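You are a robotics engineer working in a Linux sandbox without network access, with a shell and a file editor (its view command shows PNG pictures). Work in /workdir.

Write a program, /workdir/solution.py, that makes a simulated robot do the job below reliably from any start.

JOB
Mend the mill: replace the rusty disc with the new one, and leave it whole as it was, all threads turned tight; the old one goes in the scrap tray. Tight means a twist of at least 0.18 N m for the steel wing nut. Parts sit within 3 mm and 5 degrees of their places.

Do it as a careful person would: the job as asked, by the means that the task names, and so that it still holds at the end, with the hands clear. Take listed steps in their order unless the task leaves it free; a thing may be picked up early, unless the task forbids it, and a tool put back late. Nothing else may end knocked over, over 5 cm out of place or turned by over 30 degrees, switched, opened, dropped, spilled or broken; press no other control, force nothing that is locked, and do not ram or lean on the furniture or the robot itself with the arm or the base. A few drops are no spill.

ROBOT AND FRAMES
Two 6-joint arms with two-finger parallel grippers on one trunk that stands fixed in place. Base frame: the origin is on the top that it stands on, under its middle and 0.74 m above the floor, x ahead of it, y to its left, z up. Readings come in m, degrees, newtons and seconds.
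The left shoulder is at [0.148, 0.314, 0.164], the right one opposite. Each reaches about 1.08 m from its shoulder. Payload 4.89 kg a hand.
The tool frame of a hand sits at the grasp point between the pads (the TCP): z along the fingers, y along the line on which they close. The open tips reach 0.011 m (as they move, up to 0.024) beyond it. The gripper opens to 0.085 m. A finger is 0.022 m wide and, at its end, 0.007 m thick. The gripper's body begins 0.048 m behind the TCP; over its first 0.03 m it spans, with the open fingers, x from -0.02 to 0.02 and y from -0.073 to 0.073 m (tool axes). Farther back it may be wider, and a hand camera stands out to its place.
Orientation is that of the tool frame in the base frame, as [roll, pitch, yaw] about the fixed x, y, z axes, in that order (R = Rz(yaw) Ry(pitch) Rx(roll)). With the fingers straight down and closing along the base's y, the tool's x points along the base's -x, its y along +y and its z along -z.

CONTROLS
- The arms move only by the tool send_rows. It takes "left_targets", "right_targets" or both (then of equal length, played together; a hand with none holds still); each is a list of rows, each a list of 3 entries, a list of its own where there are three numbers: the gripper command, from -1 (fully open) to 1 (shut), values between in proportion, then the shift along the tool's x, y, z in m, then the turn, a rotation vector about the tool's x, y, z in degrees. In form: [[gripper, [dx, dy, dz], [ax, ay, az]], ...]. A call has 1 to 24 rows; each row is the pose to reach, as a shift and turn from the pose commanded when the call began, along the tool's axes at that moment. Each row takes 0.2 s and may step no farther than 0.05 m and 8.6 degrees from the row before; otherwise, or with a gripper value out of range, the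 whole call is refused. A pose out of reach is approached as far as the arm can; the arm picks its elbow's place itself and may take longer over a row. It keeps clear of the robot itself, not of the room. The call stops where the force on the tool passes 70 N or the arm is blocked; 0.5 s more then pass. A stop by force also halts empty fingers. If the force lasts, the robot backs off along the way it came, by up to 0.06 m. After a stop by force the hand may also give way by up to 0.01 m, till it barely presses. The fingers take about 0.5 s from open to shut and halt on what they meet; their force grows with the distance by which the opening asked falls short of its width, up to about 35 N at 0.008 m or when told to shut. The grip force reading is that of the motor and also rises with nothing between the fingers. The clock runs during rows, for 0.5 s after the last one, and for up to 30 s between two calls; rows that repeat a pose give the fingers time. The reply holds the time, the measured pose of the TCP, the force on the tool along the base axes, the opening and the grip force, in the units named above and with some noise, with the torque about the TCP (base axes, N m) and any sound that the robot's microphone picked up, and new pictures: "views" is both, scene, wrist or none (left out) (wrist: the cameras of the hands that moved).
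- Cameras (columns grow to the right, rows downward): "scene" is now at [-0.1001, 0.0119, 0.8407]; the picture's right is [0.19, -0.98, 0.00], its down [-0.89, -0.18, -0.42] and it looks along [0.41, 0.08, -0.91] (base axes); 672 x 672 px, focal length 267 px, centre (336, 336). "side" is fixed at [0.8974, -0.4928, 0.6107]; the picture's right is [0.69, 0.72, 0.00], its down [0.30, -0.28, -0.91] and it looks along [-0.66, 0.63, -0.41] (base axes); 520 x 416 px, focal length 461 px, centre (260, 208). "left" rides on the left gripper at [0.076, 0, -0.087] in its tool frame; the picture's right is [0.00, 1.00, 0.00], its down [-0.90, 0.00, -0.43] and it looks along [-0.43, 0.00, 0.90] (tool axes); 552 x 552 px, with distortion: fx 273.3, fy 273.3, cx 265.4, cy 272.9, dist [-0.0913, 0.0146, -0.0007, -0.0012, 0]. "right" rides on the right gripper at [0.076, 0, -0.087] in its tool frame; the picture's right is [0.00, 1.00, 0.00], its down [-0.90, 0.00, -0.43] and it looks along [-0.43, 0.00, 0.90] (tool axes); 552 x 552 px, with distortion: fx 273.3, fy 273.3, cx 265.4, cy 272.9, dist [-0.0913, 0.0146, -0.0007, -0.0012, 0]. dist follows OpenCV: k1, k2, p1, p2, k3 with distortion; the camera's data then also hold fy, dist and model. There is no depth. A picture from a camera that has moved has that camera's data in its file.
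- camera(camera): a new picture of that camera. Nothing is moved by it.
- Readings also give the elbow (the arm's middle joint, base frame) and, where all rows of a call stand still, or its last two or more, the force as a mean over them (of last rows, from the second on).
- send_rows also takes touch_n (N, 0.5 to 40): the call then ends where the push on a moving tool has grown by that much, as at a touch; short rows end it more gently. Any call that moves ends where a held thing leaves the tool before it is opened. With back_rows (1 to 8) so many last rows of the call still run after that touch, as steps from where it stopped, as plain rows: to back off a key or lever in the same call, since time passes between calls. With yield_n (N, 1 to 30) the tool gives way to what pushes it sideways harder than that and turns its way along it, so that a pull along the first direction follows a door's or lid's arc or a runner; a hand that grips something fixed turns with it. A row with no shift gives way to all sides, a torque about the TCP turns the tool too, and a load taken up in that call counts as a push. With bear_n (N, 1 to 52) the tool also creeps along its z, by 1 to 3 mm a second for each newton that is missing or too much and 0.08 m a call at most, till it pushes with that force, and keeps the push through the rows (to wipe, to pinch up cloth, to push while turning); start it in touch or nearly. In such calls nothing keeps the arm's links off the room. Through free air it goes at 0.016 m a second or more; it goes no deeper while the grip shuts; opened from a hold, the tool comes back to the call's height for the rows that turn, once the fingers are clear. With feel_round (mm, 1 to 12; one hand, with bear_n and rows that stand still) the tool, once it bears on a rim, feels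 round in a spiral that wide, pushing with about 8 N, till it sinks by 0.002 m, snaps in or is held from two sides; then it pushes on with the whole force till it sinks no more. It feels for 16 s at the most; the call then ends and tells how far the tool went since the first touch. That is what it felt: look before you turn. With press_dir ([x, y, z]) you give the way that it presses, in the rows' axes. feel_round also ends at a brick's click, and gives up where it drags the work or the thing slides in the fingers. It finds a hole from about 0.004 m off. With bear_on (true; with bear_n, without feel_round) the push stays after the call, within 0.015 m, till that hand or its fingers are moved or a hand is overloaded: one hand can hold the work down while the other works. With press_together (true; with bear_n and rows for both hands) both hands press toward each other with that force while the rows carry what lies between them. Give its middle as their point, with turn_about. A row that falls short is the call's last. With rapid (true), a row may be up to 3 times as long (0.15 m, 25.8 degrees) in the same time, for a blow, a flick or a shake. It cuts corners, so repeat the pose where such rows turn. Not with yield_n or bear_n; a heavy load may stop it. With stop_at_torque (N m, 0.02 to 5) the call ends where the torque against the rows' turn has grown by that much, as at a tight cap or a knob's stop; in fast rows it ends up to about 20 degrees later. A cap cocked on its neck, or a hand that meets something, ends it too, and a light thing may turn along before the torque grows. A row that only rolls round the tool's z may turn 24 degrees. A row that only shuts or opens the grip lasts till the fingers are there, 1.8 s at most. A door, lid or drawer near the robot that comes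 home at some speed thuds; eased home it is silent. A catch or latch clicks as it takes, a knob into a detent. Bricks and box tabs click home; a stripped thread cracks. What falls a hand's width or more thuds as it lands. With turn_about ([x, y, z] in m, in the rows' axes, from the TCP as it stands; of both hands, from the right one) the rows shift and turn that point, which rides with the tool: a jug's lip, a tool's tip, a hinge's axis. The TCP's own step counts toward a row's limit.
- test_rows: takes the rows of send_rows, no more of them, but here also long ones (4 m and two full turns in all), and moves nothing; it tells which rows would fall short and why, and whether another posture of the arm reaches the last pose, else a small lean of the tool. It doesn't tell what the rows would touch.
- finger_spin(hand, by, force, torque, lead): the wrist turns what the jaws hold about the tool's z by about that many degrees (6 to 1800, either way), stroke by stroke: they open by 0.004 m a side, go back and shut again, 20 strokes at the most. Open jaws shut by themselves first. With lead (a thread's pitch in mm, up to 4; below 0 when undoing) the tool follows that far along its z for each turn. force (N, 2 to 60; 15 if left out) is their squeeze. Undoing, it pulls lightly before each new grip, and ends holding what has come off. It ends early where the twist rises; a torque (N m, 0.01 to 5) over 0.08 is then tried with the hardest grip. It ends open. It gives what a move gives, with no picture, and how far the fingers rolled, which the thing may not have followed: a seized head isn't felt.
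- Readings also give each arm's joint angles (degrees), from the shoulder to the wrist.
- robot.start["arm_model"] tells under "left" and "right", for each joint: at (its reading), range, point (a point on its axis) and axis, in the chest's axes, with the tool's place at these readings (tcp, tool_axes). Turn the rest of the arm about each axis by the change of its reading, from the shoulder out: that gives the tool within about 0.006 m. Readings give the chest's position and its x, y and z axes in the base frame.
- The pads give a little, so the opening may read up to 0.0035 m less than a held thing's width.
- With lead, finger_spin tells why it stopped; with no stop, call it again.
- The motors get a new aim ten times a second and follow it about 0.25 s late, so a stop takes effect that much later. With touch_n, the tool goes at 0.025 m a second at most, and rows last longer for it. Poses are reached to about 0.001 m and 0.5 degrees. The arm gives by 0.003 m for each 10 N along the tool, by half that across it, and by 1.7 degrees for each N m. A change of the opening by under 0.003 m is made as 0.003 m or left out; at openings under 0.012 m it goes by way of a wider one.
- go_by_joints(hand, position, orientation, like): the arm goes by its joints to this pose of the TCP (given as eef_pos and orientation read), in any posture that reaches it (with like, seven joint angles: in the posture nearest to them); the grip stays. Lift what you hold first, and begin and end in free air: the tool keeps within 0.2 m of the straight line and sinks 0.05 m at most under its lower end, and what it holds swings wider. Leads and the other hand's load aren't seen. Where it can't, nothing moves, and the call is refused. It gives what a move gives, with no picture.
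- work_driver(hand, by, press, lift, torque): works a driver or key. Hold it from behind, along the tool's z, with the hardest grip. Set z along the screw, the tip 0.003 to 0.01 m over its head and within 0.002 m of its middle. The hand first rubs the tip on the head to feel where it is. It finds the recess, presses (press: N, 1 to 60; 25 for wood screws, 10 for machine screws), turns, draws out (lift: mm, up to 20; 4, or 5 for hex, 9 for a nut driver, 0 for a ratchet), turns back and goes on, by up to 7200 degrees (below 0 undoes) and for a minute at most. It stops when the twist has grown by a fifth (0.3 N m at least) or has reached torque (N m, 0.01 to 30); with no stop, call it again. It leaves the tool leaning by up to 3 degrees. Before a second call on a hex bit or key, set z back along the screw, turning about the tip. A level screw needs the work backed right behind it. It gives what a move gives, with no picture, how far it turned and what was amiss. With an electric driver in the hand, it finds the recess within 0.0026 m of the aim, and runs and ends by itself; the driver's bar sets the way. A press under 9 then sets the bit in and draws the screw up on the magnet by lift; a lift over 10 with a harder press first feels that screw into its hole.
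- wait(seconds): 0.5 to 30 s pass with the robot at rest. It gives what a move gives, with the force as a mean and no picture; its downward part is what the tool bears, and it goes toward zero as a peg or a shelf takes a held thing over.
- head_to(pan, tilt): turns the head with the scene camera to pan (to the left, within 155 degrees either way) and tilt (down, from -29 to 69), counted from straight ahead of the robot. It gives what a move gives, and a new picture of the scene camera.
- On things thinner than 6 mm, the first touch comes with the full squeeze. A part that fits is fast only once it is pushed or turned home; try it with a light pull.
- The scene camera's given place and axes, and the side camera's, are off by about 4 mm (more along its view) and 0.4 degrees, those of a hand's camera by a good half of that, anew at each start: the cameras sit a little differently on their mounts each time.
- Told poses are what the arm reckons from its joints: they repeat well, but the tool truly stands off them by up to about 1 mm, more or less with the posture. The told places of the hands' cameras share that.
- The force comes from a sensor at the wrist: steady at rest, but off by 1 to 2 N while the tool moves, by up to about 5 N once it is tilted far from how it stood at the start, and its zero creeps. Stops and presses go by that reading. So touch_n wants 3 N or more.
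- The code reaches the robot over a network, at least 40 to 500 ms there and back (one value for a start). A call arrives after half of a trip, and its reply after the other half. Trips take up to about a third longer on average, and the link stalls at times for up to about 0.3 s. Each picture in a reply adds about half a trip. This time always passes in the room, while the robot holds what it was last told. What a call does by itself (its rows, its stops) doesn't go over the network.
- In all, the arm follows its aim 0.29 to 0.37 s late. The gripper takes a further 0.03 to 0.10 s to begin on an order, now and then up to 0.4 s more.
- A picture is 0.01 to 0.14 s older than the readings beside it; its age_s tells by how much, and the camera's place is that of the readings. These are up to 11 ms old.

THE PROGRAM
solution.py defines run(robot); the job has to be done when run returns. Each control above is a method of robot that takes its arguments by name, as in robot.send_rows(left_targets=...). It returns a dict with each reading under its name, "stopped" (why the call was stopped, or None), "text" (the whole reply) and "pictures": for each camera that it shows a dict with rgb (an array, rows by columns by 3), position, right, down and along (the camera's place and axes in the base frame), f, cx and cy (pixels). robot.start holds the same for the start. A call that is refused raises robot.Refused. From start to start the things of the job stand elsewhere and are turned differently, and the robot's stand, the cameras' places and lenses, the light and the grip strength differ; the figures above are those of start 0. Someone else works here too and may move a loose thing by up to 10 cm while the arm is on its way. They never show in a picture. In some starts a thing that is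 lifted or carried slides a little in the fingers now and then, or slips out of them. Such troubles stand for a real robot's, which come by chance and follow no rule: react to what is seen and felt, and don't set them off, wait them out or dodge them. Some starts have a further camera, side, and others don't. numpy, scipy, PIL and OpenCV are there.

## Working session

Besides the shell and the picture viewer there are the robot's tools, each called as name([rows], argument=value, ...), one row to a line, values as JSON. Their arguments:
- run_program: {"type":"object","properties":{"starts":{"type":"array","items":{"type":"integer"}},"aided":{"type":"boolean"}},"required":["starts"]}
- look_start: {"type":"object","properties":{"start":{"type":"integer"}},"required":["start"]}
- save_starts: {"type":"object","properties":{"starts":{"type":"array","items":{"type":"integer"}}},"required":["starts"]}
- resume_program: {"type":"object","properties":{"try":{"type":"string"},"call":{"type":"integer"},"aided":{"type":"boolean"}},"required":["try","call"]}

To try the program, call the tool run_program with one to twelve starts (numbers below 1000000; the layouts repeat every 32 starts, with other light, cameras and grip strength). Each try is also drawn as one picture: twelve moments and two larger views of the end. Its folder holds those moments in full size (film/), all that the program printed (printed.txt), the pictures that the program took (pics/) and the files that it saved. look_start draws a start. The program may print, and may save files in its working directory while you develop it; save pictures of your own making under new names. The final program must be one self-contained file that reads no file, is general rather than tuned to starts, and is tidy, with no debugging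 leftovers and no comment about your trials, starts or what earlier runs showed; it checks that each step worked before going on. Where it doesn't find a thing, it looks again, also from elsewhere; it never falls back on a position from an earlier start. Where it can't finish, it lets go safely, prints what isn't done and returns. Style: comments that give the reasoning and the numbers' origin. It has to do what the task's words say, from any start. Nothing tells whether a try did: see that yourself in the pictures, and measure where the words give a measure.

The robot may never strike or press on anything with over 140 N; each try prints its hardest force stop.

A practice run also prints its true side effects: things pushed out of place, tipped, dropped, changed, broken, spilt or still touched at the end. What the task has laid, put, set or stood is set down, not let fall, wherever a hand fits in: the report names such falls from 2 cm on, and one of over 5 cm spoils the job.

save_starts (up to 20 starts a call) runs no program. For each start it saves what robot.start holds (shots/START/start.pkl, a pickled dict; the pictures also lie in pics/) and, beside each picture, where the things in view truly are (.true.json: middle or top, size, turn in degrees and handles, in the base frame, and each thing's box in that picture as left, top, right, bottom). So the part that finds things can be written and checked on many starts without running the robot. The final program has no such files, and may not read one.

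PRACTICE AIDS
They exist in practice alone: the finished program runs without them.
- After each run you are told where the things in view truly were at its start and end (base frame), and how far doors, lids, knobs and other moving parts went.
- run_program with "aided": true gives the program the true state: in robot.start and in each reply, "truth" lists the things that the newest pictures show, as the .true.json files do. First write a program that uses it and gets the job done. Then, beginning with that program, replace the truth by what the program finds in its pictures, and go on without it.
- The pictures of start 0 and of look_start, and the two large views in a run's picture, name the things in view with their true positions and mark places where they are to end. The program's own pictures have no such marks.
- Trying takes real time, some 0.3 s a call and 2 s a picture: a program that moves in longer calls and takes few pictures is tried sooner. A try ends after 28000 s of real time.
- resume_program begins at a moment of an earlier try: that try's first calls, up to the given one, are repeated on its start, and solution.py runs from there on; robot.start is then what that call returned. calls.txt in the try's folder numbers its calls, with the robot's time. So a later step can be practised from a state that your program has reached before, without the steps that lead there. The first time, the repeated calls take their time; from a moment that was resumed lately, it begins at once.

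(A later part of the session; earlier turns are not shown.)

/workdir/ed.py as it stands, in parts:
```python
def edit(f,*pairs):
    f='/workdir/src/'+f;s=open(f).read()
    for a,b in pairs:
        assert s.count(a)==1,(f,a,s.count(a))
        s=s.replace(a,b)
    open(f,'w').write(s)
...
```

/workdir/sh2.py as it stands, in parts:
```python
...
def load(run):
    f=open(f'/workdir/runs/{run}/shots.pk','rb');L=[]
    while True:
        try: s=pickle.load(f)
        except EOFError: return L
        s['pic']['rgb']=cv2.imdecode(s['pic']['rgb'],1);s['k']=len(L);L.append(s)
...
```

```bash
cd /workdir && cat src/4_see.py; cat x_log.py; cat lg.sh
```

```text
# ---------------------------------------------------------------- fitting shapes to pictures
# Steel mirrors the bench and the light varies, so things are known by their edges: a shape is a
# set of convex pieces, and its outlines are moved until they lie on edges in the pictures.

SURE = 0.3                    # a value of match (see there) that chance doesn't give


def lathe(*profile, at=np.eye(4)):
    """Corners (mm) of a turned piece, from pairs of place along z and radius."""
    angles = np.arange(28) * 2 * np.pi / 28
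    return carry(at, [(r * np.cos(a), r * np.sin(a), z) for z, r in profile for a in angles])


def block(xs, ys, zs):
    return np.array(list(product(xs, ys, zs)), float)


class Shape:
    def __init__(self, *pieces):
        self.planes, ends, normals = [], [], []
        for corners in pieces:
            hull = ConvexHull(np.asarray(corners) * MM)
            self.planes.append(np.unique(hull.equations.round(7), axis=0))
            for face, neighbours in enumerate(hull.neighbors):
                for corner, other in enumerate(neighbours):
                    pair = hull.equations[[face, other], :3]
                    if other > face and pair[0] @ pair[1] < 0.99999:
                        ends.append(hull.points[np.delete(hull.simplices[face], corner)])
                        normals.append(pair)
        self.ends, self.normals = np.array(ends), np.array(normals)
        self.sharp = (self.normals[:, 0] * self.normals[:, 1]).sum(1) < 0.5
        corners = self.ends.reshape(-1, 3)
        self.middle = (corners.min(0) + corners.max(0)) / 2
        self.size = norm(corners - self.middle).max()

    def hides(self, points, eye, margin=-0.2 * MM):
        """Whether the shape, grown by the margin, lies between the eye and each of the points."""
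        hidden = np.zeros(len(points), bool)
        near = np.flatnonzero(sight_gaps(points, eye, self.middle[None])[:, 0] < self.size + margin)
        for planes in self.planes:
            here, there = (p @ planes[:, :3].T + planes[:, 3] - margin for p in (points[near], eye))
            with np.errstate(divide="ignore", invalid="ignore"):
                cut = here / (here - there)
            enter = np.where(here > 0, np.where(there > 0, 2, cut), 0).max(1)
            hidden[near] |= enter < np.where((here <= 0) & (there > 0), cut, 1).min(1)
        return hidden

    def outline(self, eye, spacing):
        """Evenly spaced points on the silhouettes and sharp edges seen from the eye, and their directions."""
        facing = np.einsum("ek,efk->ef", eye - self.ends[:, 0], self.normals) > 0
        ends = self.ends[(facing[:, 0] != facing[:, 1]) | (self.sharp & facing.any(1))]
        ways = ends[:, 1] - ends[:, 0]
        reach = np.cumsum(norm(ways))
        marks = np.arange(spacing / 2, reach[-1], spacing)
        edge = np.searchsorted(reach, marks)
        points = ends[edge, 1] - unit(ways[edge]) * (reach[edge] - marks)[:, None]
        shown = ~self.hides(points, eye)
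        return points[shown], unit(ways[edge])[shown]


def sight_gaps(points, eye, places):
    """How near the lines of sight from the eye to the points come to each of some places."""
    length, ways = norm(points - eye)[:, None], unit(points - eye)
    along = ways @ (places - eye).T
    nearest = np.clip(along, 0, length)
    return np.sqrt(np.maximum(norm(places - eye) ** 2 - 2 * nearest * along + nearest ** 2, 0))


def sample(image, pixels):
    """The image between its pixels, for any array of (column, row)."""
    flat = np.asarray(pixels, np.float32).reshape(-1, 2) - 0.5
    padded = np.resize(flat, (-(-len(flat) // 1024), 1024, 2))
    values = cv2.remap(image, padded, None, cv2.INTER_LINEAR, borderMode=cv2.BORDER_REPLICATE)
    return values.reshape(-1, *image.shape[2:])[:len(flat)].reshape(np.shape(pixels)[:-1] + image.shape[2:])


class View:
    """A picture of a hand's camera, and what stood in the way when it was taken."""

    FAINT = 0.035                                      # a slope of log colour per pixel that is barely an edge

    def __init__(self, hand, picture, robot, shapes):
        self.hand, self.robot, self.shapes = hand, robot, shapes
        self.told = pose(picture["position"], np.column_stack([picture[k] for k in ("right", "down", "along")]))
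        self.focal = np.array([picture["f"], picture.get("fy", picture["f"])])
        self.centre, self.lens = np.array([picture["cx"], picture["cy"]]), picture.get("dist", np.zeros(5))
        self.size = np.array(picture["rgb"].shape[1::-1])
        # In logarithms a shadow only adds a constant, and halving the grey part favours changes of colour.
        self.logs = np.log(cv2.GaussianBlur(picture["rgb"].astype(np.float32), (0, 0), 0.9) + 15)
        down, right = np.gradient(self.logs - self.logs.mean(2, keepdims=True) / 2, axis=(0, 1))
        xx, yy, xy = ((a * b).sum(2) for a, b in ((right, right), (down, down), (right, down)))
        self.slopes = np.dstack([xx + yy, xx - yy, 2 * xy])
        # Edge directions with their angles doubled, so that dark on light counts like light on dark.
        self.grain = self.slopes / (self.slopes[..., :1] + self.FAINT ** 2)

    @property
    def camera(self):
        return self.told @ self.hand.mount_error

    def project(self, points, camera=None):
        local = carry(inverse(self.camera if camera is None else camera), points)
        x, y = np.moveaxis(np.clip(local[..., :2] / np.maximum(local[..., 2:], 1e-4), -1.6, 1.6), -1, 0)
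        (k1, k2, p1, p2, k3), r = self.lens, x * x + y * y
        grow = 1 + r * (k1 + r * (k2 + r * k3))
        return self.centre + self.focal * np.stack([x * grow + 2 * p1 * x * y + p2 * (r + 2 * x * x),
                                                    y * grow + 2 * p2 * x * y + p1 * (r + 2 * y * y)], -1)

    def shows(self, points, without=(), margin=1.5 * MM):
        """Whether points are in the picture, and behind neither the robot nor a known thing."""
        eye, pixels = self.camera[:3, 3], self.project(points)
        shown = ((pixels > 5) & (pixels < self.size - 5)).all(1)
        shown[shown] = (sight_gaps(points[shown], eye, self.robot[:, :3]) > self.robot[:, 3] + margin).all(1)
        for name, (shape, frame) in self.shapes.items():
            if name not in without:
                shown[shown] = ~shape.hides(carry(inverse(frame), points[shown]), carry(inverse(frame), eye), margin)
        return shown

    def outline(self, shape, frame, without=(), spacing=3):
        """A shape's outline points here (its own frame; so many pixels apart), the directions
        across them in the picture, and the share of the outline that these points are."""
        eye = carry(inverse(frame), self.camera[:3, 3])
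        points, ways = shape.outline(eye, spacing * norm(eye - shape.middle) / self.focal[0])
        along = unit(self.project(carry(frame, points + MM * ways)) - self.project(carry(frame, points)))
        shown = self.shows(carry(frame, points), without)
        return points[shown], along[shown, ::-1] * (1, -1), shown.mean()


def doubled(across):
    return np.stack([across[..., 0] ** 2 - across[..., 1] ** 2, 2 * across[..., 0] * across[..., 1]], -1)


def match(views, shape, frame, without=(), moves=np.zeros((1, 3))):
    """How well the outlines lie on edges, 1 at best and about 0 by chance, for each of some
    small moves of the shape. What is hidden counts a little against it."""
    total, weight = np.zeros(len(moves)), 1e-9
    for view in views:
        points, across, share = view.outline(shape, frame, without)
        if len(points):
            middle = carry(frame, points.mean(0))
            pixels = view.project(carry(frame, points)) + (view.project(middle + moves) - view.project(middle))[:, None]
            total += share * (sample(view.grain, pixels)[..., 1:] * doubled(across)).sum(2).mean(1)
        weight += share
    return total / max(weight, 0.6)


def proof(views, shape, frame, without=()):
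    """Like match, but in each view the weakest side or direction of the outline counts.

    A small shape can lie along any long edge by chance, but not all round.
    """
    bins, worst = np.array([turn(Z, angle)[:2, 0] for angle in range(0, 360, 60)]).T, []
    for view in views:
        points, across, _ = view.outline(shape, frame, without)
        pixels = view.project(carry(frame, np.vstack([shape.middle, points])))
        agree = (sample(view.grain, pixels)[1:, 1:] * doubled(across)).sum(1)
        weights = np.hstack([np.maximum(unit(pixels[1:] - pixels[0]) @ bins, 0), (1 + doubled(across) @ bins) / 2]) ** 2
        worst.append((agree @ weights / (weights.sum(0) + 1)).min())
    return np.mean(worst)


def setting(views, shape, frame, without=()):
    """How plain the ground round a shape is (0 to 1), and by how much the shape is greyer than it."""
    middle, grid = carry(frame, shape.middle), block(*[np.linspace(-1, 1, 25)] * 2, [0])
    ground = (*middle[:2], carry(frame, shape.ends)[..., 2].min()) + grid[norm(grid) < 1] * (shape.size + 0.013)
    plain, round_it, on_it = [], [], []
    for view in views:
        behind = shape.hides(carry(inverse(frame), ground), carry(inverse(frame), view.camera[:3, 3]), 4 * MM)
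        pixels = view.project(ground[view.shows(ground, without, 0.012) & ~behind])     # clear of others' shadows
        inside = carry(frame, 0.8 * view.outline(shape, frame, without, 1.5)[0] + 0.2 * shape.middle)
        if len(pixels) and len(inside):
            plain += list(sample(view.grain, pixels)[:, 0] < 0.5)
            round_it += list(sample(view.logs, pixels) @ (1, 0, -1))
            on_it += list(sample(view.logs, view.project(inside)) @ (1, 0, -1))
    return (np.mean(plain), np.median(round_it) - np.percentile(on_it, 30)) if plain else (0, 0)


def search(views, shape, frames, reach, step, without=()):
    """Pairs of match and frame, the best first: each frame at its best move along the bench."""
    moves = block(*[np.arange(-reach, reach + step / 2, step)] * 2, [0])
    scores = [match(views, shape, frame, without, moves) for frame in frames]
    found = [(score.max(), pose(moves[score.argmax()]) @ frame) for score, frame in zip(scores, frames)]
    return sorted(found, key=lambda entry: -entry[0])


def nudge(values):
    """A small change of pose: three shifts in mm and three turns in degrees."""
    return pose(np.multiply(values[:3], MM), Rotation.from_rotvec(np.radians(values[3:])).as_matrix())


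def nudged(frame, values):
    """A frame shifted along the base's axes and turned about them where it is."""
    return pose(frame[:3, 3]) @ nudge(values) @ pose(axes=frame[:3, :3])


# Which values of a nudge a fit may change: 0 to 5 move the shape, 6 to 11 the camera on the hand.
ON_BENCH, LEANING = [0, 1, 5], [0, 1, 2, 3, 4, 5]
WITH_MOUNT = ON_BENCH + [6, 7, 8, 9, 10, 11]


def fit(views, shape, frame, without=(), free=ON_BENCH, reaches=(6, 4, 3, 2, 2)):
    """Move a shape onto the edges of some views, looking so many pixels to either side.

    The camera's seat is held near its told place, which the data sheet has within 3 mm and 0.25 degrees.
    """
    hand, spread = views[0].hand, np.eye(12)[free]
    stiffness, moved = spread @ np.repeat([1e-3, 1e-3, 3.0 ** -2, 0.25 ** -2], 3), np.zeros(len(free))
    for reach in reaches:
        steps, slopes, misses, weights = np.arange(-reach - 0.5, reach + 0.6, 0.25), [], [], []
        for view in views:
            points, across, _ = view.outline(shape, frame, without)
            if not len(points):
                continue

            def place(values):
                return view.project(carry(nudged(frame, values[:6]), points), view.camera @ nudge(values[6:]))
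            pixels = place(np.zeros(12))
            seen = sample(view.slopes, pixels[:, None] + steps[:, None] * across[:, None])
            square = np.maximum((seen[..., 1:] * doubled(across)[:, None]).sum(2), 0)
            peaks = (square[:, 1:-1] > square[:, :-2]) & (square[:, 1:-1] >= square[:, 2:])
            worth = peaks * (square / (square + (2 * View.FAINT) ** 2) * np.exp(-0.7 * (steps / reach) ** 2))[:, 1:-1]
            # The peak's middle is the mean of the pixel round it, weighted by the strength.
            near = square * (np.abs(steps - steps[1 + worth.argmax(1), None]) < 1.1) + 1e-12
            misses.append(near @ steps / near.sum(1))
            weights.append(worth.max(1))
            slopes.append(np.column_stack([((place(0.1 * one) - pixels) * across).sum(1) / 0.1 for one in spread]))
        if not misses:
            break
        slopes, misses, weights, change = np.vstack(slopes), np.hstack(misses), np.hstack(weights), 0 * moved
        for _ in range(5):
            # Neighbouring points err together, by about a pixel: ten of them count as one.
            trust = 0.1 * weights / (1 + ((misses - slopes @ change) / (0.35 * reach)) ** 2)
            normal = slopes.T * trust @ slopes + np.diag(stiffness)
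            change = np.linalg.solve(normal, slopes.T * trust @ misses - stiffness * moved)
        values, moved = change @ spread, moved + change
        frame, hand.mount_error = nudged(frame, values[:6]), hand.mount_error @ nudge(values[6:])
    return frame


def best_fit(views, shape, frames, reach, step, without=()):
    """Match and frame of the best of some frames on the bench, after search and fit."""
    fitted = [fit(views, shape, frame, without) for _, frame in search(views, shape, frames, reach, step, without)[:3]]
    return max(((match(views, shape, frame, without)[0], frame) for frame in fitted), key=lambda entry: entry[0])


# development logging (never part of the final file)
import traceback,time,pickle,sys
np.set_printoptions(precision=1,suppress=True,linewidth=200)
LOGF=open('log.txt','w')
def log(*a): print(*a,file=LOGF,flush=True)
def tlist(d):
    t=d.get('truth') or []
    return t.get('things',[]) if isinstance(t,dict) else t
def tshow(d,keys=('nut','disc','yoke')):
    return ' '.join('%s%s/%s'%(x['name'].split()[-1][0] if 'disc' not in x['name'] else x['name'][0].upper(),[round(v*1e3) for v in x['centre']],x.get('tilt')) for x in tlist(d) if any(k in x['name'] for k in keys)).replace(', ',',')
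_call=Link.call
NCALL=[0]
def call(s,control,**k):
    d=_call(s,control,**k);NCALL[0]+=1
    why=d.get('stopped') or ''
    if 'out of reach' in d.get('text',''): why+=str([l for l in d['text'].split('\n') if 'out of reach' in l])
    snd=[l for l in d.get('text','').split('\n') if 'sound' in l.lower() or 'hear' in l.lower()]
    h='left' if 'left_targets' in k else 'right'
    if 'feel_round' in k: log('    FEEL',[l for l in d['text'].split('\n') if 'feel' in l or 'felt' in l or 'touch' in l])
    if (why or snd) and control=='send_rows':
        log('    #%d'%NCALL[0],d['time_s'],why.replace('the force on the tool ','').split(';')[0][:170].replace('changed by as much as was asked','touch').replace(' (%s hand)'%h,''),snd or '',np.array(d[h+'_eef_pos'])*1e3,d[h+'_wrist_force'],d[h+'_width'])
    return d
Link.call=call
def allows(s,p):
    NCALL[0]+=1;p=thinned(p,24)
    try: text=s.link.robot.test_rows(**s.rows(p))["text"]
    except s.link.robot.Refused as e: text='fall short REFUSED '+str(e)
    r="fall short" not in text
    if not r: log('    refused #%d'%NCALL[0],p[-1][:3,3]*1e3,sys._getframe(1).f_code.co_name,text[:120].replace('\n',' '))
    return r
Hand.allows=allows
def short(x):
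    if isinstance(x,np.ndarray) and x.shape==(4,4): return '<%s up%.2f y%.0f>'%((x[:3,3]*1e3).round(1),x[2,2],np.degrees(np.arctan2(x[1,0],x[0,0])))
    if isinstance(x,(tuple,list)): return '('+','.join(map(short,x[:4]))+')'
    if isinstance(x,(float,np.floating)): return '%.3g'%x
    return str(x) if isinstance(x,(str,int,np.integer,bool,np.bool_,type(None))) else '.'
def wrap(cls,name,truth=True):
    f=getattr(cls,name)
    def g(s,*a,**k):
        t=time.process_time();r=f(s,*a,**k);d=s.link.latest;h=getattr(s,'hand',None)
        log('  ',name,[x for x in a if isinstance(x,(str,int))],'->',short(r),'#%d'%NCALL[0],d['time_s'],'cpu%.0f'%(time.process_time()-t),*(['w %.1f'%(h.width*1e3),tshow(d)] if truth else []));return r
    setattr(cls,name,g)
for n in('clasp','let_go'): wrap(Handler,n)
for n in('run_down','poke','tighten'): wrap(Job,n,False)
for n in('spot','spot_mill','measure_mill'): wrap(Eyes,n,False)
wrap(Handler,'landing',False)
def truth_error(s,kind,f):
    c=carry(f,kind.shape.middle);T=[np.array(t.get('centre') or t['top']) for t in tlist(s.link.latest) if {id(NUT):'nut',id(DISC):'disc',id(TRAY):'nix'}[id(kind)] in t['name']]
    return min(((c-t)*1e3 for t in T),key=lambda v:norm(v[:2]),default=None)
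_find=Eyes.find
def find(s,name,kind):
    n=len(SHOTS);f=_find(s,name,kind);log('   find',name,short(f),'err',truth_error(s,kind,f),'views',len(SHOTS)-n,'proof %.2f'%proof([LAST[0]],kind.shape,f,[name]),'#%d'%NCALL[0],s.link.latest['time_s']);return f
Eyes.find=find
_on=Eyes.on_axis
def on_axis(s,name,kind,home,far):
    n=len(SHOTS);r=_on(s,name,kind,home,far)
    if len(SHOTS)>n: log('   on_axis',name,short(r),'views',len(SHOTS)-n,'match %.2f'%match([LAST[0]],kind.shape,home@shift(z=r[0])@turn(Z,r[1]),[name])[0] if r else '','#%d'%NCALL[0],tshow(s.link.latest))
    return r
Eyes.on_axis=on_axis
SHOTS=[];LAST=[None];SHOTF=open('shots.pk','wb')
_shoot=Eyes.shoot
def shoot(s,hand):
    v=LAST[0]=_shoot(s,hand);d=s.link.latest;f=sys._getframe(1)
    while f.f_code.co_name in('look','look_round'): f=f.f_back
    SHOTS.append(0);pic=dict(d['pictures'][hand.name]);pic['rgb']=cv2.imencode('.png',pic['rgb'])[1]
    pickle.dump(dict(tag=f.f_code.co_name+' '+str(f.f_locals.get('name','')),call=NCALL[0],hand=hand.name,pic=pic,truth=tlist(d),tool=hand.pose,width=hand.width,mount=hand.mount_error,mill=s.mill,bench=s.bench,frames={k:x[1] for k,x in s.link.shapes.items()},joints={h.name:h.joints for h in s.link.hands.values()}),SHOTF);SHOTF.flush()
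    return v
Eyes.shoot=shoot
_best=Hand.best
def best(s,options,way,cost,purpose,**w):
    o=_best(s,options,way,cost,purpose,**w)
    if purpose!='look' and 'park' not in purpose: log('   best',purpose,short(o),'gap %.0f'%(s.gaps([way(*o)],w['width'],w.get('without',()))[0]*1e3))
    return o
Hand.best=best
_persist=Job.persist
def persist(s,step):
    def logged():
        try: step()
        except Exception as e:
            log('FAIL',repr(e),'#%d'%NCALL[0],s.link.latest['time_s'],' < '.join(f.name for f in traceback.extract_tb(e.__traceback__)[::-1]),tshow(s.link.latest));raise
    r=_persist(s,logged);log('DONE' if r else 'GAVE UP',getattr(step,'func',step).__name__,'#%d'%NCALL[0],s.link.latest['time_s'],'cpu %.0f'%time.process_time(),tshow(s.link.latest));return r
Job.persist=persist

_force=Hand.force
def force(s,goal):
    r=_force(s,goal);f=sys._getframe(1)
    if f.f_code.co_name=='press_wing':
        l=f.f_locals;F=(r-l['rest'])@l['nut'][:3,:3];e=carry(inverse(l['nut'])@s.pose,l['edge']);PW.append('%.0f@%.0f/%.0fN'%(100*np.cross(e,F)[2],np.degrees(np.arctan2(-e[1],e[0])),norm(F)))
    return r
Hand.force=force;PW=[]
_pw=Job.press_wing
def press_wing(s,*a):
    PW.clear();r=_pw(s,*a);log('    press',r,' '.join(PW));return r
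Job.press_wing=press_wing
_pick=Handler.pick_up
def pick_up(s,name,kind,frame,hold,*a):
    log('   pick',name,short(frame),'tilt %.0f'%np.degrees(np.arccos(np.clip(-(frame@hold)[2,2],-1,1))),'to axis %.0f'%np.degrees(np.arccos(np.clip(-hold[2,2],-1,1))),short(a));return _pick(s,name,kind,frame,hold,*a)
Handler.pick_up=pick_up
#!/bin/bash
# lg.sh run from to : compact log
sed -n "$2,$3p" runs/$1/log.txt | grep -v "spot \[\|landing\|press_wing" | sed 's/ y\[[-0-9,]*\]\/[0-9]*//; s/ R\[[-0-9,]*\]\/[0-9]*//; s/ N\[108,[-0-9,]*\]\/90//; s/stopped in row/r/; s/ < logged//; s/  */ /g; s/cpu0 //; s/ -> None//' | cut -c1-${4:-200}
```

```bash
cd /workdir && cat ed.py && for d in runs/048_*; do echo "== $d"; grep -E "TEST|FAIL|CARRY|SHOVE|CYCLE|DROPPED" $d/log.txt | sed 's/ y\[[-0-9,]*\]\/[0-9]*//; s/ R\[[-0-9,]*\]\/[0-9]*//; s/  */ /g' | cut -c1-190; done
```

```text
def edit(f,*pairs):
    f='/workdir/src/'+f;s=open(f).read()
    for a,b in pairs:
        assert s.count(a)==1,(f,a,s.count(a))
        s=s.replace(a,b)
    open(f,'w').write(s)
def cut(f,a,b,new=''):
    f='/workdir/src/'+f;s=open(f).read();i=s.index(a);j=s.index(b,i) if b else len(s);open(f,'w').write(s[:i]+new+s[j:])
== runs/048_start300
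 CARRY right True cpu 10 128.7
TEST NoRoom('there is no room to look') #151 N[-3,-120,21]/0 n[66,-160,125]/90 n[-2,-201,40]/2
== runs/048_start301
 CARRY right True cpu 8 137.9
TEST NoRoom('there is no room to look') #146 N[-5,-141,21]/0 n[66,40,125]/90 n[-5,-220,40]/1
== runs/048_start303
 CARRY right True cpu 6 137.4
TEST NoRoom('there is no room to look') #144 N[-3,-140,21]/0 n[66,-60,125]/90 n[-2,-221,40]/0
== runs/048_start304
FAIL Slip('a part slipped out of the fingers') #68 120.6 check_load < send < line < carry_off < carry_off < transfer < ready < <lambda> < logged N[109,-128,21]/0 n[66,40,125]/90 n[66,160,125
 CARRY right True cpu 6 153.2
 DROPPED at [195.2 20.3 35.5]
 CARRY right True cpu 3 347.9
CYCLE 0 True 351.0
TEST NoRoom('there is no room to look') #203 N[-3,-140,21]/0 n[66,40,125]/90 n[-19,-231,40]/0
CYCLE 1 True 386.4
TEST NoRoom('there is no room to look') #231 N[-3,-140,21]/0 n[66,40,125]/90 n[-3,-220,40]/0
== runs/048_start305
 CARRY right True cpu 11 125.3
 DROPPED at [129.5 55.1 40.5]
 CARRY right False cpu 1 293.8
 CARRY left False cpu 1 315.7
 SHOVE right True first nut <[183.2 20.1 0. ] up1.00 y0> up -0.45 -> <[222.1 42.6 0. ] up1.00 y0> tilt 45 #183 345.0
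 CARRY right False cpu 1 361.9
 CARRY left False cpu 1 381.9
 SHOVE right True first nut <[218.9 30.8 0. ] up1.00 y0> up -0.45 -> <[241.4 69.7 0. ] up1.00 y0> tilt 62 #216 412.3
 CARRY right False cpu 1 430.7
 CARRY left False cpu 1 449.8
 SHOVE right True first nut <[224.7 32.9 0. ] up1.00 y0> up -0.45 -> <[247.2 71.8 0. ] up1.00 y0> tilt 62 #248 481.1
 CARRY right False cpu 1 502.8
 CARRY left True cpu 10 565.4
 CARRY right True cpu 10 637.5
 CARRY right True cpu 2 677.1
FAIL Trouble("the first nut can't be stood ready") #349 N[-5,-121,21]/0 n[66,-110,125]/90 n[-3,-210,10]/0
CYCLE 0 True 684.9
TEST NoRoom('there is no room to look') #370 N[-5,-121,21]/0 n[66,-110,125]/90 n[-3,-211,40]/1
== runs/048_start307
 CARRY right True cpu 5 175.0
FAIL Slip('a part slipped out of the fingers') #129 275.3 check_load < send < travel < set_down < take_off < remove_nut < undo_nut < logged N[-3,-141,21]/0 n[66,-10,125]/90 n[75,-279,7]/90
FAIL Trouble('the fingers missed the first nut') #150 304.7 clasp < g < take < pick_up < pick_up < carry_off < carry_off < transfer < ready < undo_nut < logged N[-3,-141,21]/0 n[66,-10,125]/
FAIL Slip('a part slipped out of the fingers') #178 347.2 check_load < send < travel < set_down < carry_off < carry_off < transfer < ready < undo_nut < logged N[-3,-141,21]/0 n[66,-10,125]/9
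FAIL Trouble('the fingers missed the first nut') #201 385.7 clasp < g < take < pick_up < pick_up < carry_off < carry_off < transfer < ready < undo_nut < logged N[-3,-141,21]/0 n[66,-10,125]/
FAIL Trouble('the fingers missed the first nut') #224 420.1 clasp < g < take < pick_up < pick_up < carry_off < carry_off < transfer < ready < undo_nut < logged N[-3,-141,21]/0 n[66,-10,125]/
 SHOVE right True first nut <[ 17.4 -275.1 0. ] up1.00 y0> up -0.52 -> <[ 26.4 -259.5 0. ] up1.00 y0> tilt 45 #246 464.9
 CARRY right True cpu 3 524.5
TEST NoRoom('there is no room to look') #305 N[-3,-141,21]/0 n[66,-10,125]/90 n[-4,-287,40]/0
CYCLE 0 True 588.4
 DROPPED at [ 76.2 119.8 35.4]
FAIL Trouble("the first nut can't be found") #450 N[-3,-141,21]/0 n[66,-10,125]/90 n[65,46,6]/117
FAIL Trouble("the first nut can't be found") #573 N[-3,-141,21]/0 n[66,-10,125]/90 n[65,46,6]/117
FAIL Trouble("the first nut can't be found") #699 N[-3,-141,21]/0 n[66,-10,125]/90 n[65,46,6]/117
CYCLE 1 False 1469.7
== runs/048_start308
 CARRY right True cpu 8 118.3
 DROPPED at [ 200.9 -134.1 45.4]
 CARRY right True cpu 3 332.2
CYCLE 0 True 338.3
TEST NoRoom('there is no room to look') #186 N[-4,-119,21]/0 n[66,-110,125]/90 n[-5,-200,40]/1
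== runs/048_start313
 CARRY right True cpu 5 143.3
 DROPPED at [116.3 90.6 50.8]
 CARRY right False cpu 1 329.1
 CARRY left False cpu 1 348.5
 SHOVE right False first nut <[111.9 97.9 0. ] up1.00 y0> up 1.00 #180 351.0
 SHOVE left False first nut <[111.9 97.9 0. ] up1.00 y0> up 1.00 #183 355.0
FAIL NoRoom('there is no room to get at the first nut') #186 N[-5,-139,21]/0 n[66,-60,125]/90 n[112,97,10]/0
 CARRY right False cpu 1 373.5
 CARRY left False cpu 1 391.4
 SHOVE right False first nut <[111.9 97.9 0. ] up1.00 y0> up 1.00 #200 393.8
 SHOVE left False first nut <[111.9 97.9 0. ] up1.00 y0> up 1.00 #203 397.6
FAIL NoRoom('there is no room to get at the first nut') #207 N[-5,-139,21]/0 n[66,-60,125]/90 n[112,97,10]/0
 CARRY right False cpu 1 417.5
 CARRY left False cpu 1 435.1
 SHOVE right False first nut <[111.9 97.9 0. ] up1.00 y0> up 1.00 #219 437.9
 SHOVE left False first nut <[111.9 97.9 0. ] up1.00 y0> up 1.00 #222 442.0
FAIL NoRoom('there is no room to get at the first nut') #226 N[-5,-139,21]/0 n[66,-60,125]/90 n[112,97,10]/0
CYCLE 0 False 447.0
== runs/048_start315
 CARRY right True cpu 6 158.4
TEST NoRoom('there is no room to look') #141 N[-5,-132,21]/0 n[66,-60,125]/90 n[-3,-212,41]/0
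== runs/048_start317
FAIL Slip('a part slipped out of the fingers') #67 128.4 check_load < send < travel < set_down < carry_off < carry_off < transfer < ready < <lambda> < logged N[44,-118,21]/0 n[66,40,125]/90 
 CARRY right True cpu 6 177.2
FAIL Slip('a part slipped out of the fingers') #143 290.1 check_load < send < travel < set_down < take_off < remove_nut < undo_nut < logged N[-6,-140,21]/0 n[66,40,125]/90 n[119,-209,10]/0
 CARRY right True cpu 2 328.0
TEST NoRoom('there is no room to look') #188 N[-6,-140,21]/0 n[66,40,125]/90 n[-20,-231,41]/1
CYCLE 0 True 370.5
 DROPPED at [155. 20.3 43.4]
 SHOVE right True first nut <[140.6 28.4 0. ] up1.00 y0> up -1.00 -> <[101.6 5.9 0. ] up1.00 y0> tilt 62 #239 438.3
 CARRY right False cpu 1 452.9
 CARRY left False cpu 1 468.8
 SHOVE right True first nut <[116. 3.9 0. ] up1.00 y0> up 0.00 -> <[138.5 -35.1 0. ] up1.00 y0> tilt 45 #267 500.0
 CARRY right True cpu 3 549.8
CYCLE 1 True 568.7
TEST NoRoom('there is no room to look') #326 N[-6,-140,21]/0 n[66,40,125]/90 n[-5,-257,40]/0
CYCLE 2 True 607.5
 DROPPED at [ -40.3 -332.2 65.7]
 CARRY right True cpu 6 692.5
CYCLE 3 True 699.0
 DROPPED at [216.8 19.7 38.7]
 CARRY right True cpu 3 780.5
CYCLE 4 True 786.3
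TEST NoRoom('there is no room to look') #471 N[-5,-139,21]/0 n[66,40,125]/90 n[-20,-230,40]/0
CYCLE 5 True 822.9
TEST NoRoom('there is no room to look') #498 N[-5,-139,21]/0 n[66,40,125]/90 n[-5,-219,40]/1
== runs/048_start320
 CARRY left True cpu 10 142.2
TEST Slip('a part slipped out of the fingers') #140 N[206,22,21]/0 n[134,160,125]/90 n[203,102,10]/0
CYCLE 0 True 329.8
 DROPPED at [90.5 36.3 37.5]
 SHOVE left True first nut <[63.5 22. 0. ] up1.00 y0> up -1.00 -> <[63.5 4. 0. ] up1.00 y0> tilt 45 #203 426.9
FAIL Trouble('the fingers met something on their way to the first nut') #224 N[206,22,21]/0 n[134,160,125]/90 n[64,20,10]/180
 SHOVE left True first nut <[63.5 21.8 0. ] up1.00 y0> up -1.00 -> <[63.5 3.8 0. ] up1.00 y0> tilt 45 #236 493.1
 SHOVE left False first nut <[62.9 22. -0. ] up1.00 y0> up -1.00 #249 517.9
 SHOVE right False first nut <[62.9 22. -0. ] up1.00 y0> up -1.00 #254 535.6
FAIL NoRoom('there is no room to get at the first nut') #257 N[206,22,21]/0 n[134,160,125]/90 n[64,20,10]/180
 SHOVE left True first nut <[63.3 21.4 0. ] up1.00 y0> up -1.00 -> <[63.3 3.4 0. ] up1.00 y0> tilt 45 #288 604.2
 SHOVE left True first nut <[63.5 22. 0. ] up1.00 y0> up -1.00 -> <[ 63.5 -23. 0. ] up1.00 y0> tilt 45 #310 654.0
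 SHOVE left False first nut <[62.9 21.5 0. ] up1.00 y0> up -1.00 #324 678.4
 SHOVE right False first nut <[62.9 21.5 0. ] up1.00 y0> up -1.00 #329 699.7
FAIL NoRoom('there is no room to get at the first nut') #333 
CYCLE 1 False 704.7
== runs/048_start323
 CARRY right True cpu 7 162.5
 DROPPED at [199.7 21.5 39.9]
 CARRY right True cpu 3 403.6
CYCLE 0 True 407.8
TEST NoRoom('there is no room to look') #195 N[-5,-141,21]/0 n[66,40,125]/90 n[-21,-231,40]/0
CYCLE 1 True 453.7
TEST NoRoom('there is no room to look') #221 N[-5,-141,21]/0 n[66,40,125]/90 n[-5,-220,40]/0
```

```bash
cd /workdir && python3 - <<'E'
from ed import *
edit('4_see.py',("padded = np.resize(flat, (-(-len(flat) // 1024), 1024, 2))","padded = np.resize(flat, (len(flat) // 1024 + 1, 1024, 2))"))
E
cat h.py; cat sh2.py; cat fg.py | head -60; grep -n "DROPPED\|FAIL\|spot \[" runs/048_start307/log.txt | sed -n '1,200p' | awk '/DROPPED/{f=1} f' | cut -c1-150 | head -40
```

```text
# offline: rebuild the program's state at a recorded picture, on a kinematic mock
import sys,time,glob,types,numpy as np,mock,sh2,vis
from PIL import Image,ImageDraw
np.set_printoptions(precision=2,suppress=True,linewidth=200)
exec(''.join(open(f).read() for f in sorted(glob.glob('/workdir/src/*.py'))),globals())
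def put(m,joints,width=None):
    for h,q in joints.items():
        T=m.T[h]=m.arm[h].tools(q)[0];m.d[h+'_eef_pos']=T[:3,3].tolist();m.d[h+'_orientation']=Rotation.from_matrix(T[:3,:3]).as_euler('xyz',degrees=True).tolist()
        m.d[h+'_joint angles']=np.insert(q,2,0).tolist()
def view_of(job,s):
    H=job.link.hands;robot=np.vstack([post_balls(),*(h.arm.balls(s['joints'][n],s['width'] if n==s['hand'] else .085) for n,h in H.items())])
    v=View(H[s['hand']],s['pic'],robot,job.link.shapes);v.rgb=s['pic']['rgb'];return v
def rebuild(run,k,L=None):
    L=L or sh2.load(run);s=L[k];m=mock.Mock(3,globals());put(m,s['joints']);m.d[s['hand']+'_width']=s['width'];m.start=m.d
    job=Job(m);e=job.eyes;link=job.link;e.hand=link.hands[L[2]['hand']];e.hand.opening=s['width'];t=s if k>6 or len(L)<8 else L[7]
    e.hand.mount_error=next(x['mount'] for x in L[max(k,7):]+[s] if x['hand']==e.hand.name)
    e.set_mill(t['mill'],t['bench']);e.views=[view_of(job,x) for x in L[:7]]
    link.things['room']=bench_solids(e.bench,np.sign(e.hand.arm.shoulder@e.bench[:3,1]));link.over_bench=box(e.bench,(-BENCH_DEPTH,-BENCH_HALF,-1),(0,BENCH_HALF,2));e.map_bench()
    if 'rusty disc' not in s['frames']: link.forget('rusty disc')
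    for n,f in s['frames'].items():
        if n=='yoke': job.slide=(inverse(e.mill)@f)[2,3];link.record('yoke',YOKE,f,yoke_solids(e.mill,job.slide))
        elif n!='mill': (NUT if 'nut' in n else DISC if 'disc' in n else TRAY).record(link,n,f)
    return job,L
def why(hand,q,**k):
    b=gripper_balls(hand.width);r={n:hand.arm.room(q,b,[],s)[0] for n,s in hand.link.things.items()}
    r.update(post=hand.arm.room(q,b,post_solids(),[])[0],other=hand.arm.room(q,b,hand.other.solids,[])[0],own=hand.arm.room(q,b,[],[])[0])
    return {n:int(v*1e3) for n,v in sorted(r.items(),key=lambda x:x[1])[:4]}
def overlay(view,items,box=None,z=2):
    I=Image.fromarray(view.rgb);box=box or (0,0,552,552)
    I=I.crop(box).resize((int((box[2]-box[0])*z),int((box[3]-box[1])*z)),Image.BICUBIC);d=ImageDraw.Draw(I)
    for shape,frame,wo in items:
        p,a,_=view.outline(shape,frame,wo)
        for u,v in (view.project(carry(frame,p))-box[:2])*z: d.ellipse([u-1,v-1,u+1,v+1],fill=(0,255,255))
    return I
def around(view,p,r):
    u,v=view.project(np.array(p)).astype(int);return (u-r,v-r,u+r,v+r)
def map_picture(e,z=3):
    cells=e.cells();out=[]
    for view in e.views:
        shown=view.shows(cells.reshape(-1,3),margin=.008).reshape(cells.shape[:2]);rgb=sample(view.rgb,view.project(cells))*shown[...,None];out.append(rgb)
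    c=e.link.things['clutter'][0](cells+.1*Z);out.append(np.dstack([(c<-.024)*255,(c<0)*128,0*c]).astype(np.uint8))
    return [Image.fromarray(o.astype(np.uint8)).resize((240*z//2,140*z//2)) for o in out]
import pickle,glob,sys,numpy as np,cv2,vis
from PIL import Image,ImageDraw
def load(run):
    f=open(f'/workdir/runs/{run}/shots.pk','rb');L=[]
    while True:
        try: s=pickle.load(f)
        except EOFError: return L
        s['pic']['rgb']=cv2.imdecode(s['pic']['rgb'],1);s['k']=len(L);L.append(s)
if __name__=='__main__':
    L=load(sys.argv[1]);a,b=map(int,sys.argv[2].split(':'));w=int(sys.argv[4]) if len(sys.argv)>4 else 300;ims=[]
    for s in L[a:b]:
        I=Image.fromarray(s['pic']['rgb']).resize((w,w));ImageDraw.Draw(I).text((3,3),f"{s['k']} #{s['call']} {s['tag']}",fill=(0,255,255));ims.append(I)
    print(len(L));vis.hcat(ims,int(sys.argv[3]) if len(sys.argv)>3 else 5).save('/tmp/s.png')
# features of all guesses in single views, labelled by truth
from h import *
import pickle,os
out=[];name='x nut'
def feats(views,frame):
    shape=NUT.shape;wo=[name];middle,grid=carry(frame,shape.middle),block(*[np.linspace(-1,1,25)]*2,[0])
    ground=(*middle[:2],carry(frame,shape.ends)[...,2].min())+grid[norm(grid)<1]*(shape.size+.013);r=[]
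    for view in views:
        behind=shape.hides(carry(inverse(frame),ground),carry(inverse(frame),view.camera[:3,3]),4*MM)
        for mg in (4,8,12):
            px=view.project(ground[view.shows(ground,wo,mg*MM)&~behind]);r+=[len(px),(sample(view.grain,px)[:,0]<.5).mean() if len(px) else 0]
        px=view.project(ground[view.shows(ground,wo,4*MM)&~behind])
        t=sample(view.logs,px)@(1,0,-1) if len(px) else np.zeros(1);cells=job.eyes.cells()[::4,::4].reshape(-1,3);cells=cells[view.shows(cells,margin=.008)]
        ref=np.percentile(sample(view.logs,view.project(cells))@(1,0,-1),70) if len(cells) else 1
        r+=[(t>.7*ref).mean()]
    return r
for run in sys.argv[2:]:
    L=sh2.load(run);seen={}
    for k in range(11,len(L)):
        s=L[k]
        if '047' in run:
            if k<38 or k>110 or (k%3 and k>46): continue
            s['width']=0;T=[np.array(p) for p in ([(.142,-.049,.007),(-.004,-.218,.01)])]
        else:
            if s['tag'][:4]!='tour' and not (s['tag'][:4]=='find' and 'nut' in s['tag']): continue
            T=[np.array(x['centre']) for x in s['truth'] if 'nut' in x['name']];T=[c for c in T if c[2]<.06]
            key=(tuple(np.round(np.ravel(T),2)),s['tag'][:4]);seen[key]=seen.get(key,0)+1
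            if seen[key]>(8 if s['tag'][:4]=='tour' else 1): continue
        job,_=rebuild(run,k,L);e=job.eyes
        for n in list(job.link.shapes):
            if 'nut' in n and not mounted(job.link.frame(n)): job.link.forget(n)
        v=view_of(job,s);G=[];_r=Eyes.resting
        e.resting=lambda *a:(G.append(_r(e,*a)),G[-1])[1]
        e.spot(v,name,NUT)
        for q,f in G:
            c=carry(f,NUT.shape.middle);err=min([norm((c-t)[:2]) for t in T],default=9)
            out.append(dict(run=run,k=k,q=q,c=c,err=err,dist=norm(c-v.camera[:3,3]),proof=proof([v],NUT.shape,f,[name]),match=match([v],NUT.shape,f,[name])[0],set=setting([v],NUT.shape,f,[name]),f=feats([v],f),room=job.link.elbow_room(c,[name,'clutter']),frame=f))
    pickle.dump(out,open(sys.argv[1],'wb'))
89:    DROPPED at [ 76.2 119.8  35.4]
90:   spot ['first nut'] -> (0.0516,<[70.4 48.4 10.8] up-0.45 y-76>) #343 633.9 cpu4
91:   spot ['first nut'] -> (-0.119,<[155.4   6.   24. ] up-0.52 y-170>) #348 644.9 cpu4
92:   spot ['first nut'] -> (0.0598,<[408.3 163.1   7.3] up0.00 y75>) #353 658.3 cpu4
93:   spot ['first nut'] -> (0.113,<[ 96.1 183.2  11.3] up0.00 y-50>) #357 668.9 cpu4
94:   spot ['first nut'] -> (0.159,<[72.  41.7  7.3] up0.00 y-98>) #369 689.6 cpu4
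95:   spot ['first nut'] -> (-0.035,<[138.1 139.5   7.3] up0.00 y139>) #381 716.6 cpu3
96:   spot ['first nut'] -> (-0.392,<[ 47.5 633.4  10.8] up-0.45 y-168>) #386 725.5 cpu3
97:   spot ['first nut'] -> (0,<[146.8   5.1  10.8] up-0.45 y131>) #390 734.0 cpu4
98:   spot ['first nut'] -> (0.0401,<[118.6 136.2  11.3] up0.00 y-1>) #395 744.9 cpu4
99:   spot ['first nut'] -> (-0.0721,<[ 601.9 -331.3   10.8] up-0.45 y126>) #399 755.6 cpu3
100:   spot ['first nut'] -> (-0.0946,<[101.7  98.3  11.3] up0.00 y122>) #405 769.1 cpu4
101:   spot ['first nut'] -> (-0.16,<[588.1  34.6  10.8] up-0.45 y91>) #410 782.2 cpu3
102:   spot ['first nut'] -> (0,<[   6.5 -174.2    7.3] up0.00 y-120>) #414 793.1 cpu4
103:   spot ['first nut'] -> (0.0116,<[  86.4 -342.1   10.8] up-0.45 y-46>) #419 805.2 cpu4
104:   spot ['first nut'] -> (0,<[  26.6 -163.3    7.3] up0.00 y178>) #423 815.5 cpu4
105:   spot ['first nut'] -> (-0.0491,<[262.8 179.5   7.3] up0.00 y163>) #427 825.5 cpu4
106:   spot ['first nut'] -> (-0.151,<[593.4 -91.6   7.3] up0.00 y-134>) #433 849.3 cpu3
108:   spot ['first nut'] -> (-0.0934,<[506.2 652.6   0.3] up1.00 y154>) #440 879.6 cpu3
109:   spot ['first nut'] -> (0,<[158.9  -2.1   7.3] up0.00 y-171>) #445 891.4 cpu3
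110:   spot ['first nut'] -> (0.00152,<[262.7 177.6  10.8] up-0.45 y166>) #450 903.6 cpu4
111:FAIL Trouble("the first nut can't be found") #450 N[-3,-141,21]/0 y[92,50,124]/90 n[66,-10,125]/90 n[65,46,6]/117 R[107,50,124]/90
112:   spot ['first nut'] -> (0,<[  0.  144.   11.3] up0.00 y-177>) #456 919.1 cpu4
113:   spot ['first nut'] -> (0.0866,<[161.3   1.9  20. ] up-1.00 y-21>) #461 931.1 cpu4
114:   spot ['first nut'] -> (-0.141,<[68.4 51.9 10.8] up-0.45 y-60>) #466 943.5 cpu3
115:   spot ['first nut'] -> (0,<[148.3  -4.4   7.3] up0.00 y147>) #470 950.5 cpu4
116:   spot ['first nut'] -> (0.143,<[ 84.6 151.7  14.8] up-0.45 y-12>) #475 960.9 cpu4
117:   spot ['first nut'] -> (0,<[  30.5 -110.    10.8] up-0.45 y-44>) #489 988.2 cpu4
118:   spot ['first nut'] -> (0,<[  36.9 -116.9   10.8] up-0.45 y-58>) #493 995.5 cpu3
119:   spot ['first nut'] -> (0,<[  37.8 -151.7    7.3] up0.00 y-92>) #498 1005.0 cpu4
120:   spot ['first nut'] -> (0,<[ 16.4 109.1  11.3] up0.00 y-85>) #503 1016.3 cpu4
121:   spot ['first nut'] -> (0.0548,<[  17.5 -147.2   24. ] up-0.52 y136>) #508 1028.5 cpu4
122:   spot ['first nut'] -> (0.00679,<[262.2 177.6  10.8] up-0.45 y164>) #514 1042.5 cpu4
123:   spot ['first nut'] -> (-0.462,<[588.   25.2   7.3] up0.00 y-166>) #520 1056.5 cpu3
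124:   spot ['first nut'] -> (-0.419,<[578.8  -7.    7.3] up0.00 y-137>) #526 1083.4 cpu3
125:   spot ['first nut'] -> (0,<[ -7.8 216.2  14.8] up-0.45 y64>) #531 1103.3 cpu4
126:   spot ['first nut'] -> (0,<[  37.9 -155.6    7.3] up0.00 y-119>) #535 1112.8 cpu3
127:   spot ['first nut'] -> (0.17,<[72.7 47.1 10.8] up-0.45 y-75>) #540 1122.8 cpu4
128:   spot ['first nut'] -> (0,<[ -25.5 -176.3    7.3] up0.00 y136>) #557 1162.4 cpu3
129:   spot ['first nut'] -> (-0.15,<[560.6 506.6   7.3] up0.00 y-166>) #562 1177.0 cpu3
```

```bash
cd /workdir && python3 - <<'E'
import sh2
L=sh2.load('048_start307')
print([(s['k'],s['call']) for s in L if 338<s['call']<385])
E
k=$(python3 -c "
import sh2
L=sh2.load('048_start307');print([s['k'] for s in L if s['call']>338][0])"); python3 sh2.py 048_start307 $k:$((k+9)) 3 480
```

```text
[(41, 343), (42, 348), (43, 353), (44, 357), (45, 361), (46, 365), (47, 369), (48, 373), (49, 377), (50, 381)]
113
```

View /tmp/s.png

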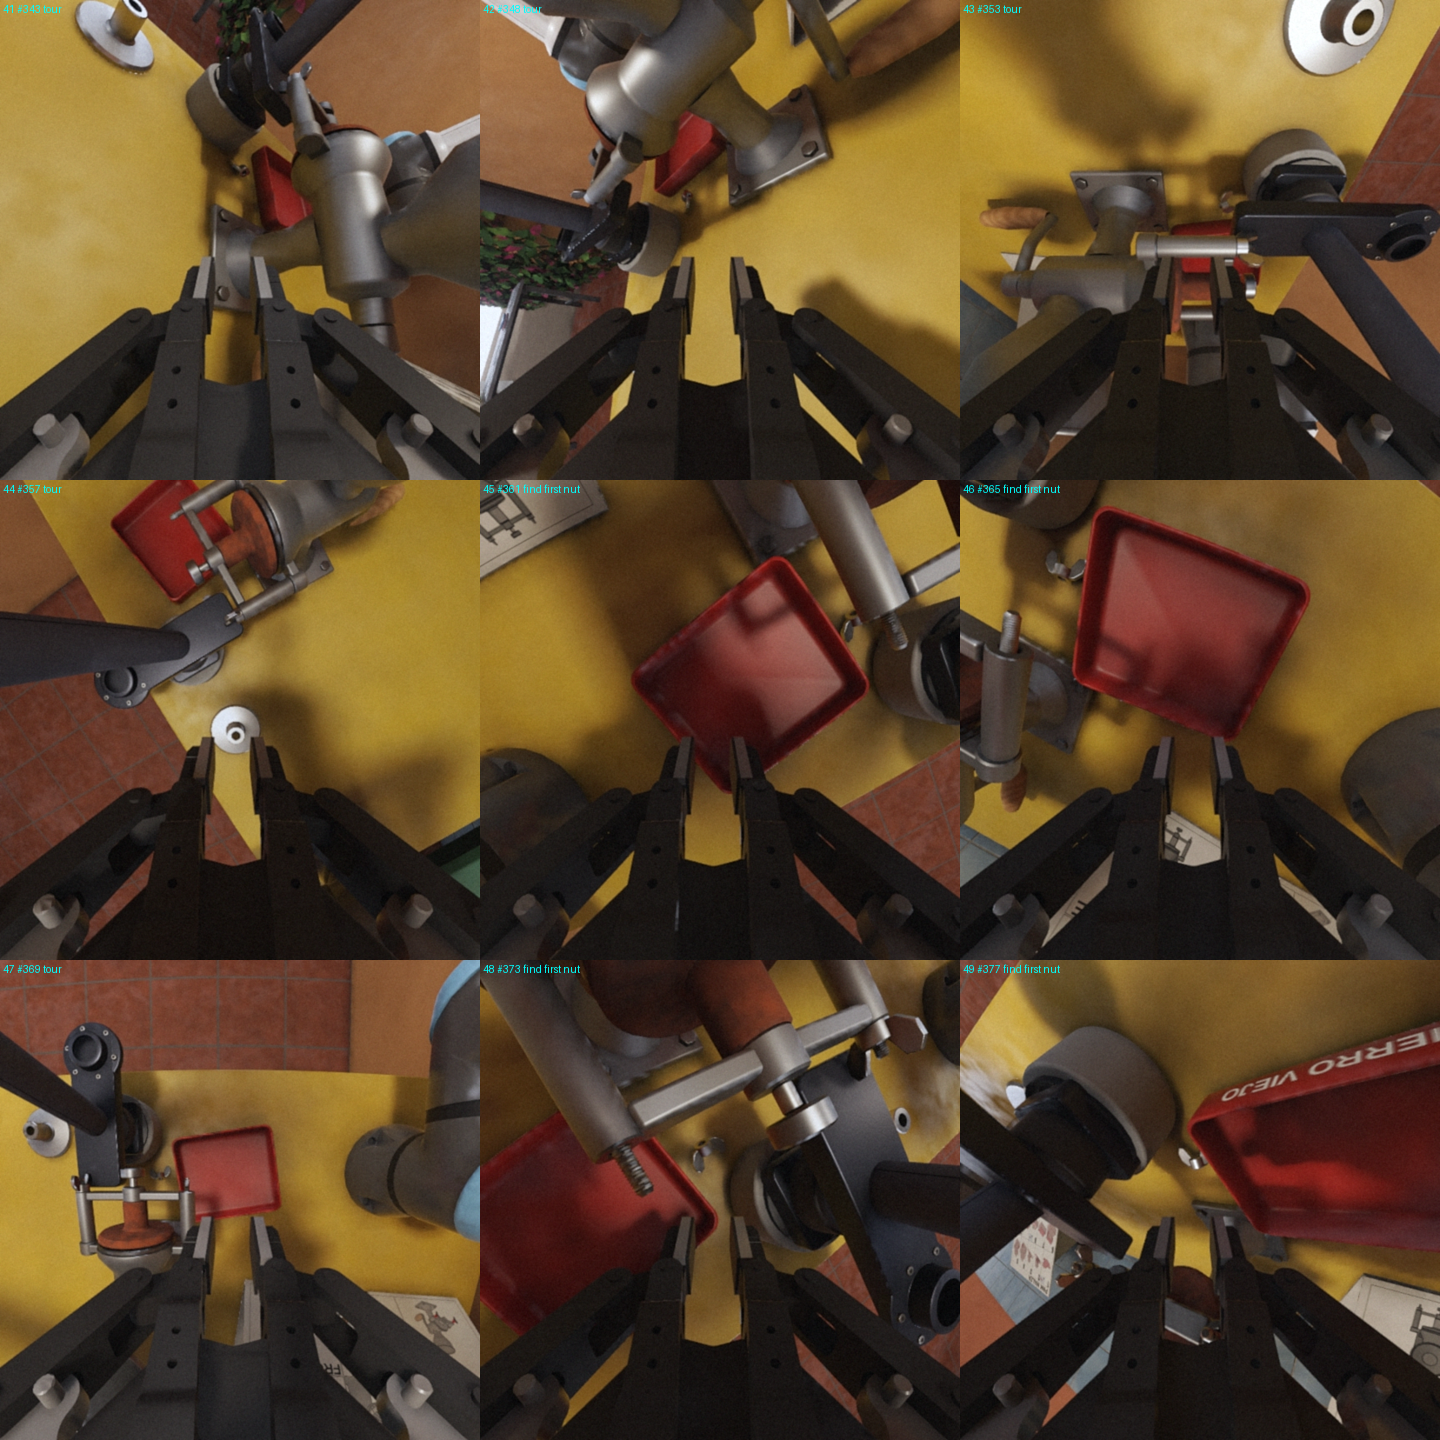

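```bash
cd /workdir && python3 - <<'E'
import sh2,numpy as np
np.set_printoptions(precision=3,suppress=True)
for run in ('048_start307','048_start313','048_start305'):
    L=sh2.load(run);last=None
    for s in L:
        t=[x for x in s['truth'] if 'tray' in x['name']]
        if t:
            c=np.round(t[0].get('centre') or t[0].get('top'),3).tolist()
            if c!=last: print(run,s['k'],s['call'],s['tag'],c,t[0].get('turn'),s['frames'].get('tray',np.eye(4))[:3,3]);last=c
E
python3 sh2.py 048_start313 19:25 3 480; grep -n "find" runs/048_start313/log.txt | cut -c1-160
```

```text
048_start307 2 14 survey  [0.066, 0.153, 0.015] None [0. 0. 0.]
048_start313 3 21 survey  [0.055, 0.181, 0.015] None [0. 0. 0.]
048_start305 3 20 survey  [0.04, 0.149, 0.015] None [0. 0. 0.]
23
5:   find tray <[ 53.5 181.4   0. ] up1.00 y65> err [-1.5  0.4 11. ] views 2 proof 0.48 #46 74.6
8:   find new disc <[ 138.  -162.7    0. ] up1.00 y-1> err [0.  0.3 0.1] views 2 proof 0.65 #56 98.6
13:   find new disc <[ 138.  -162.7    0. ] up1.00 y-1> err [0.  0.3 0.1] views 1 proof 0.70 #64 107.7
21:   find new disc <[  -4.2 -138.9    0. ] up1.00 y165> err [0.8 0.1 0.2] views 1 proof 0.60 #84 146.4
30:   find first nut <[  -4.5 -218.9    0. ] up1.00 y180> err [-1.5  0.1 -0.1] views 1 proof 0.03 #136 272.3
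32:   find first nut <[  -4.5 -218.9    0. ] up1.00 y180> err [-1.5  0.1 -0.1] views 1 proof 0.27 #141 275.5
37:   find first nut <[111.9  97.9   0.3] up1.00 y120> err [-0.1  0.9  0.1] views 3 proof 0.32 #172 329.1
43:   find first nut <[111.9  97.9   0.3] up1.00 y120> err [-0.1  0.9  0.1] views 1 proof 0.36 #192 373.5
49:   find first nut <[111.9  97.9   0.3] up1.00 y120> err [-0.1  0.9  0.1] views 1 proof 0.32 #212 417.5
```

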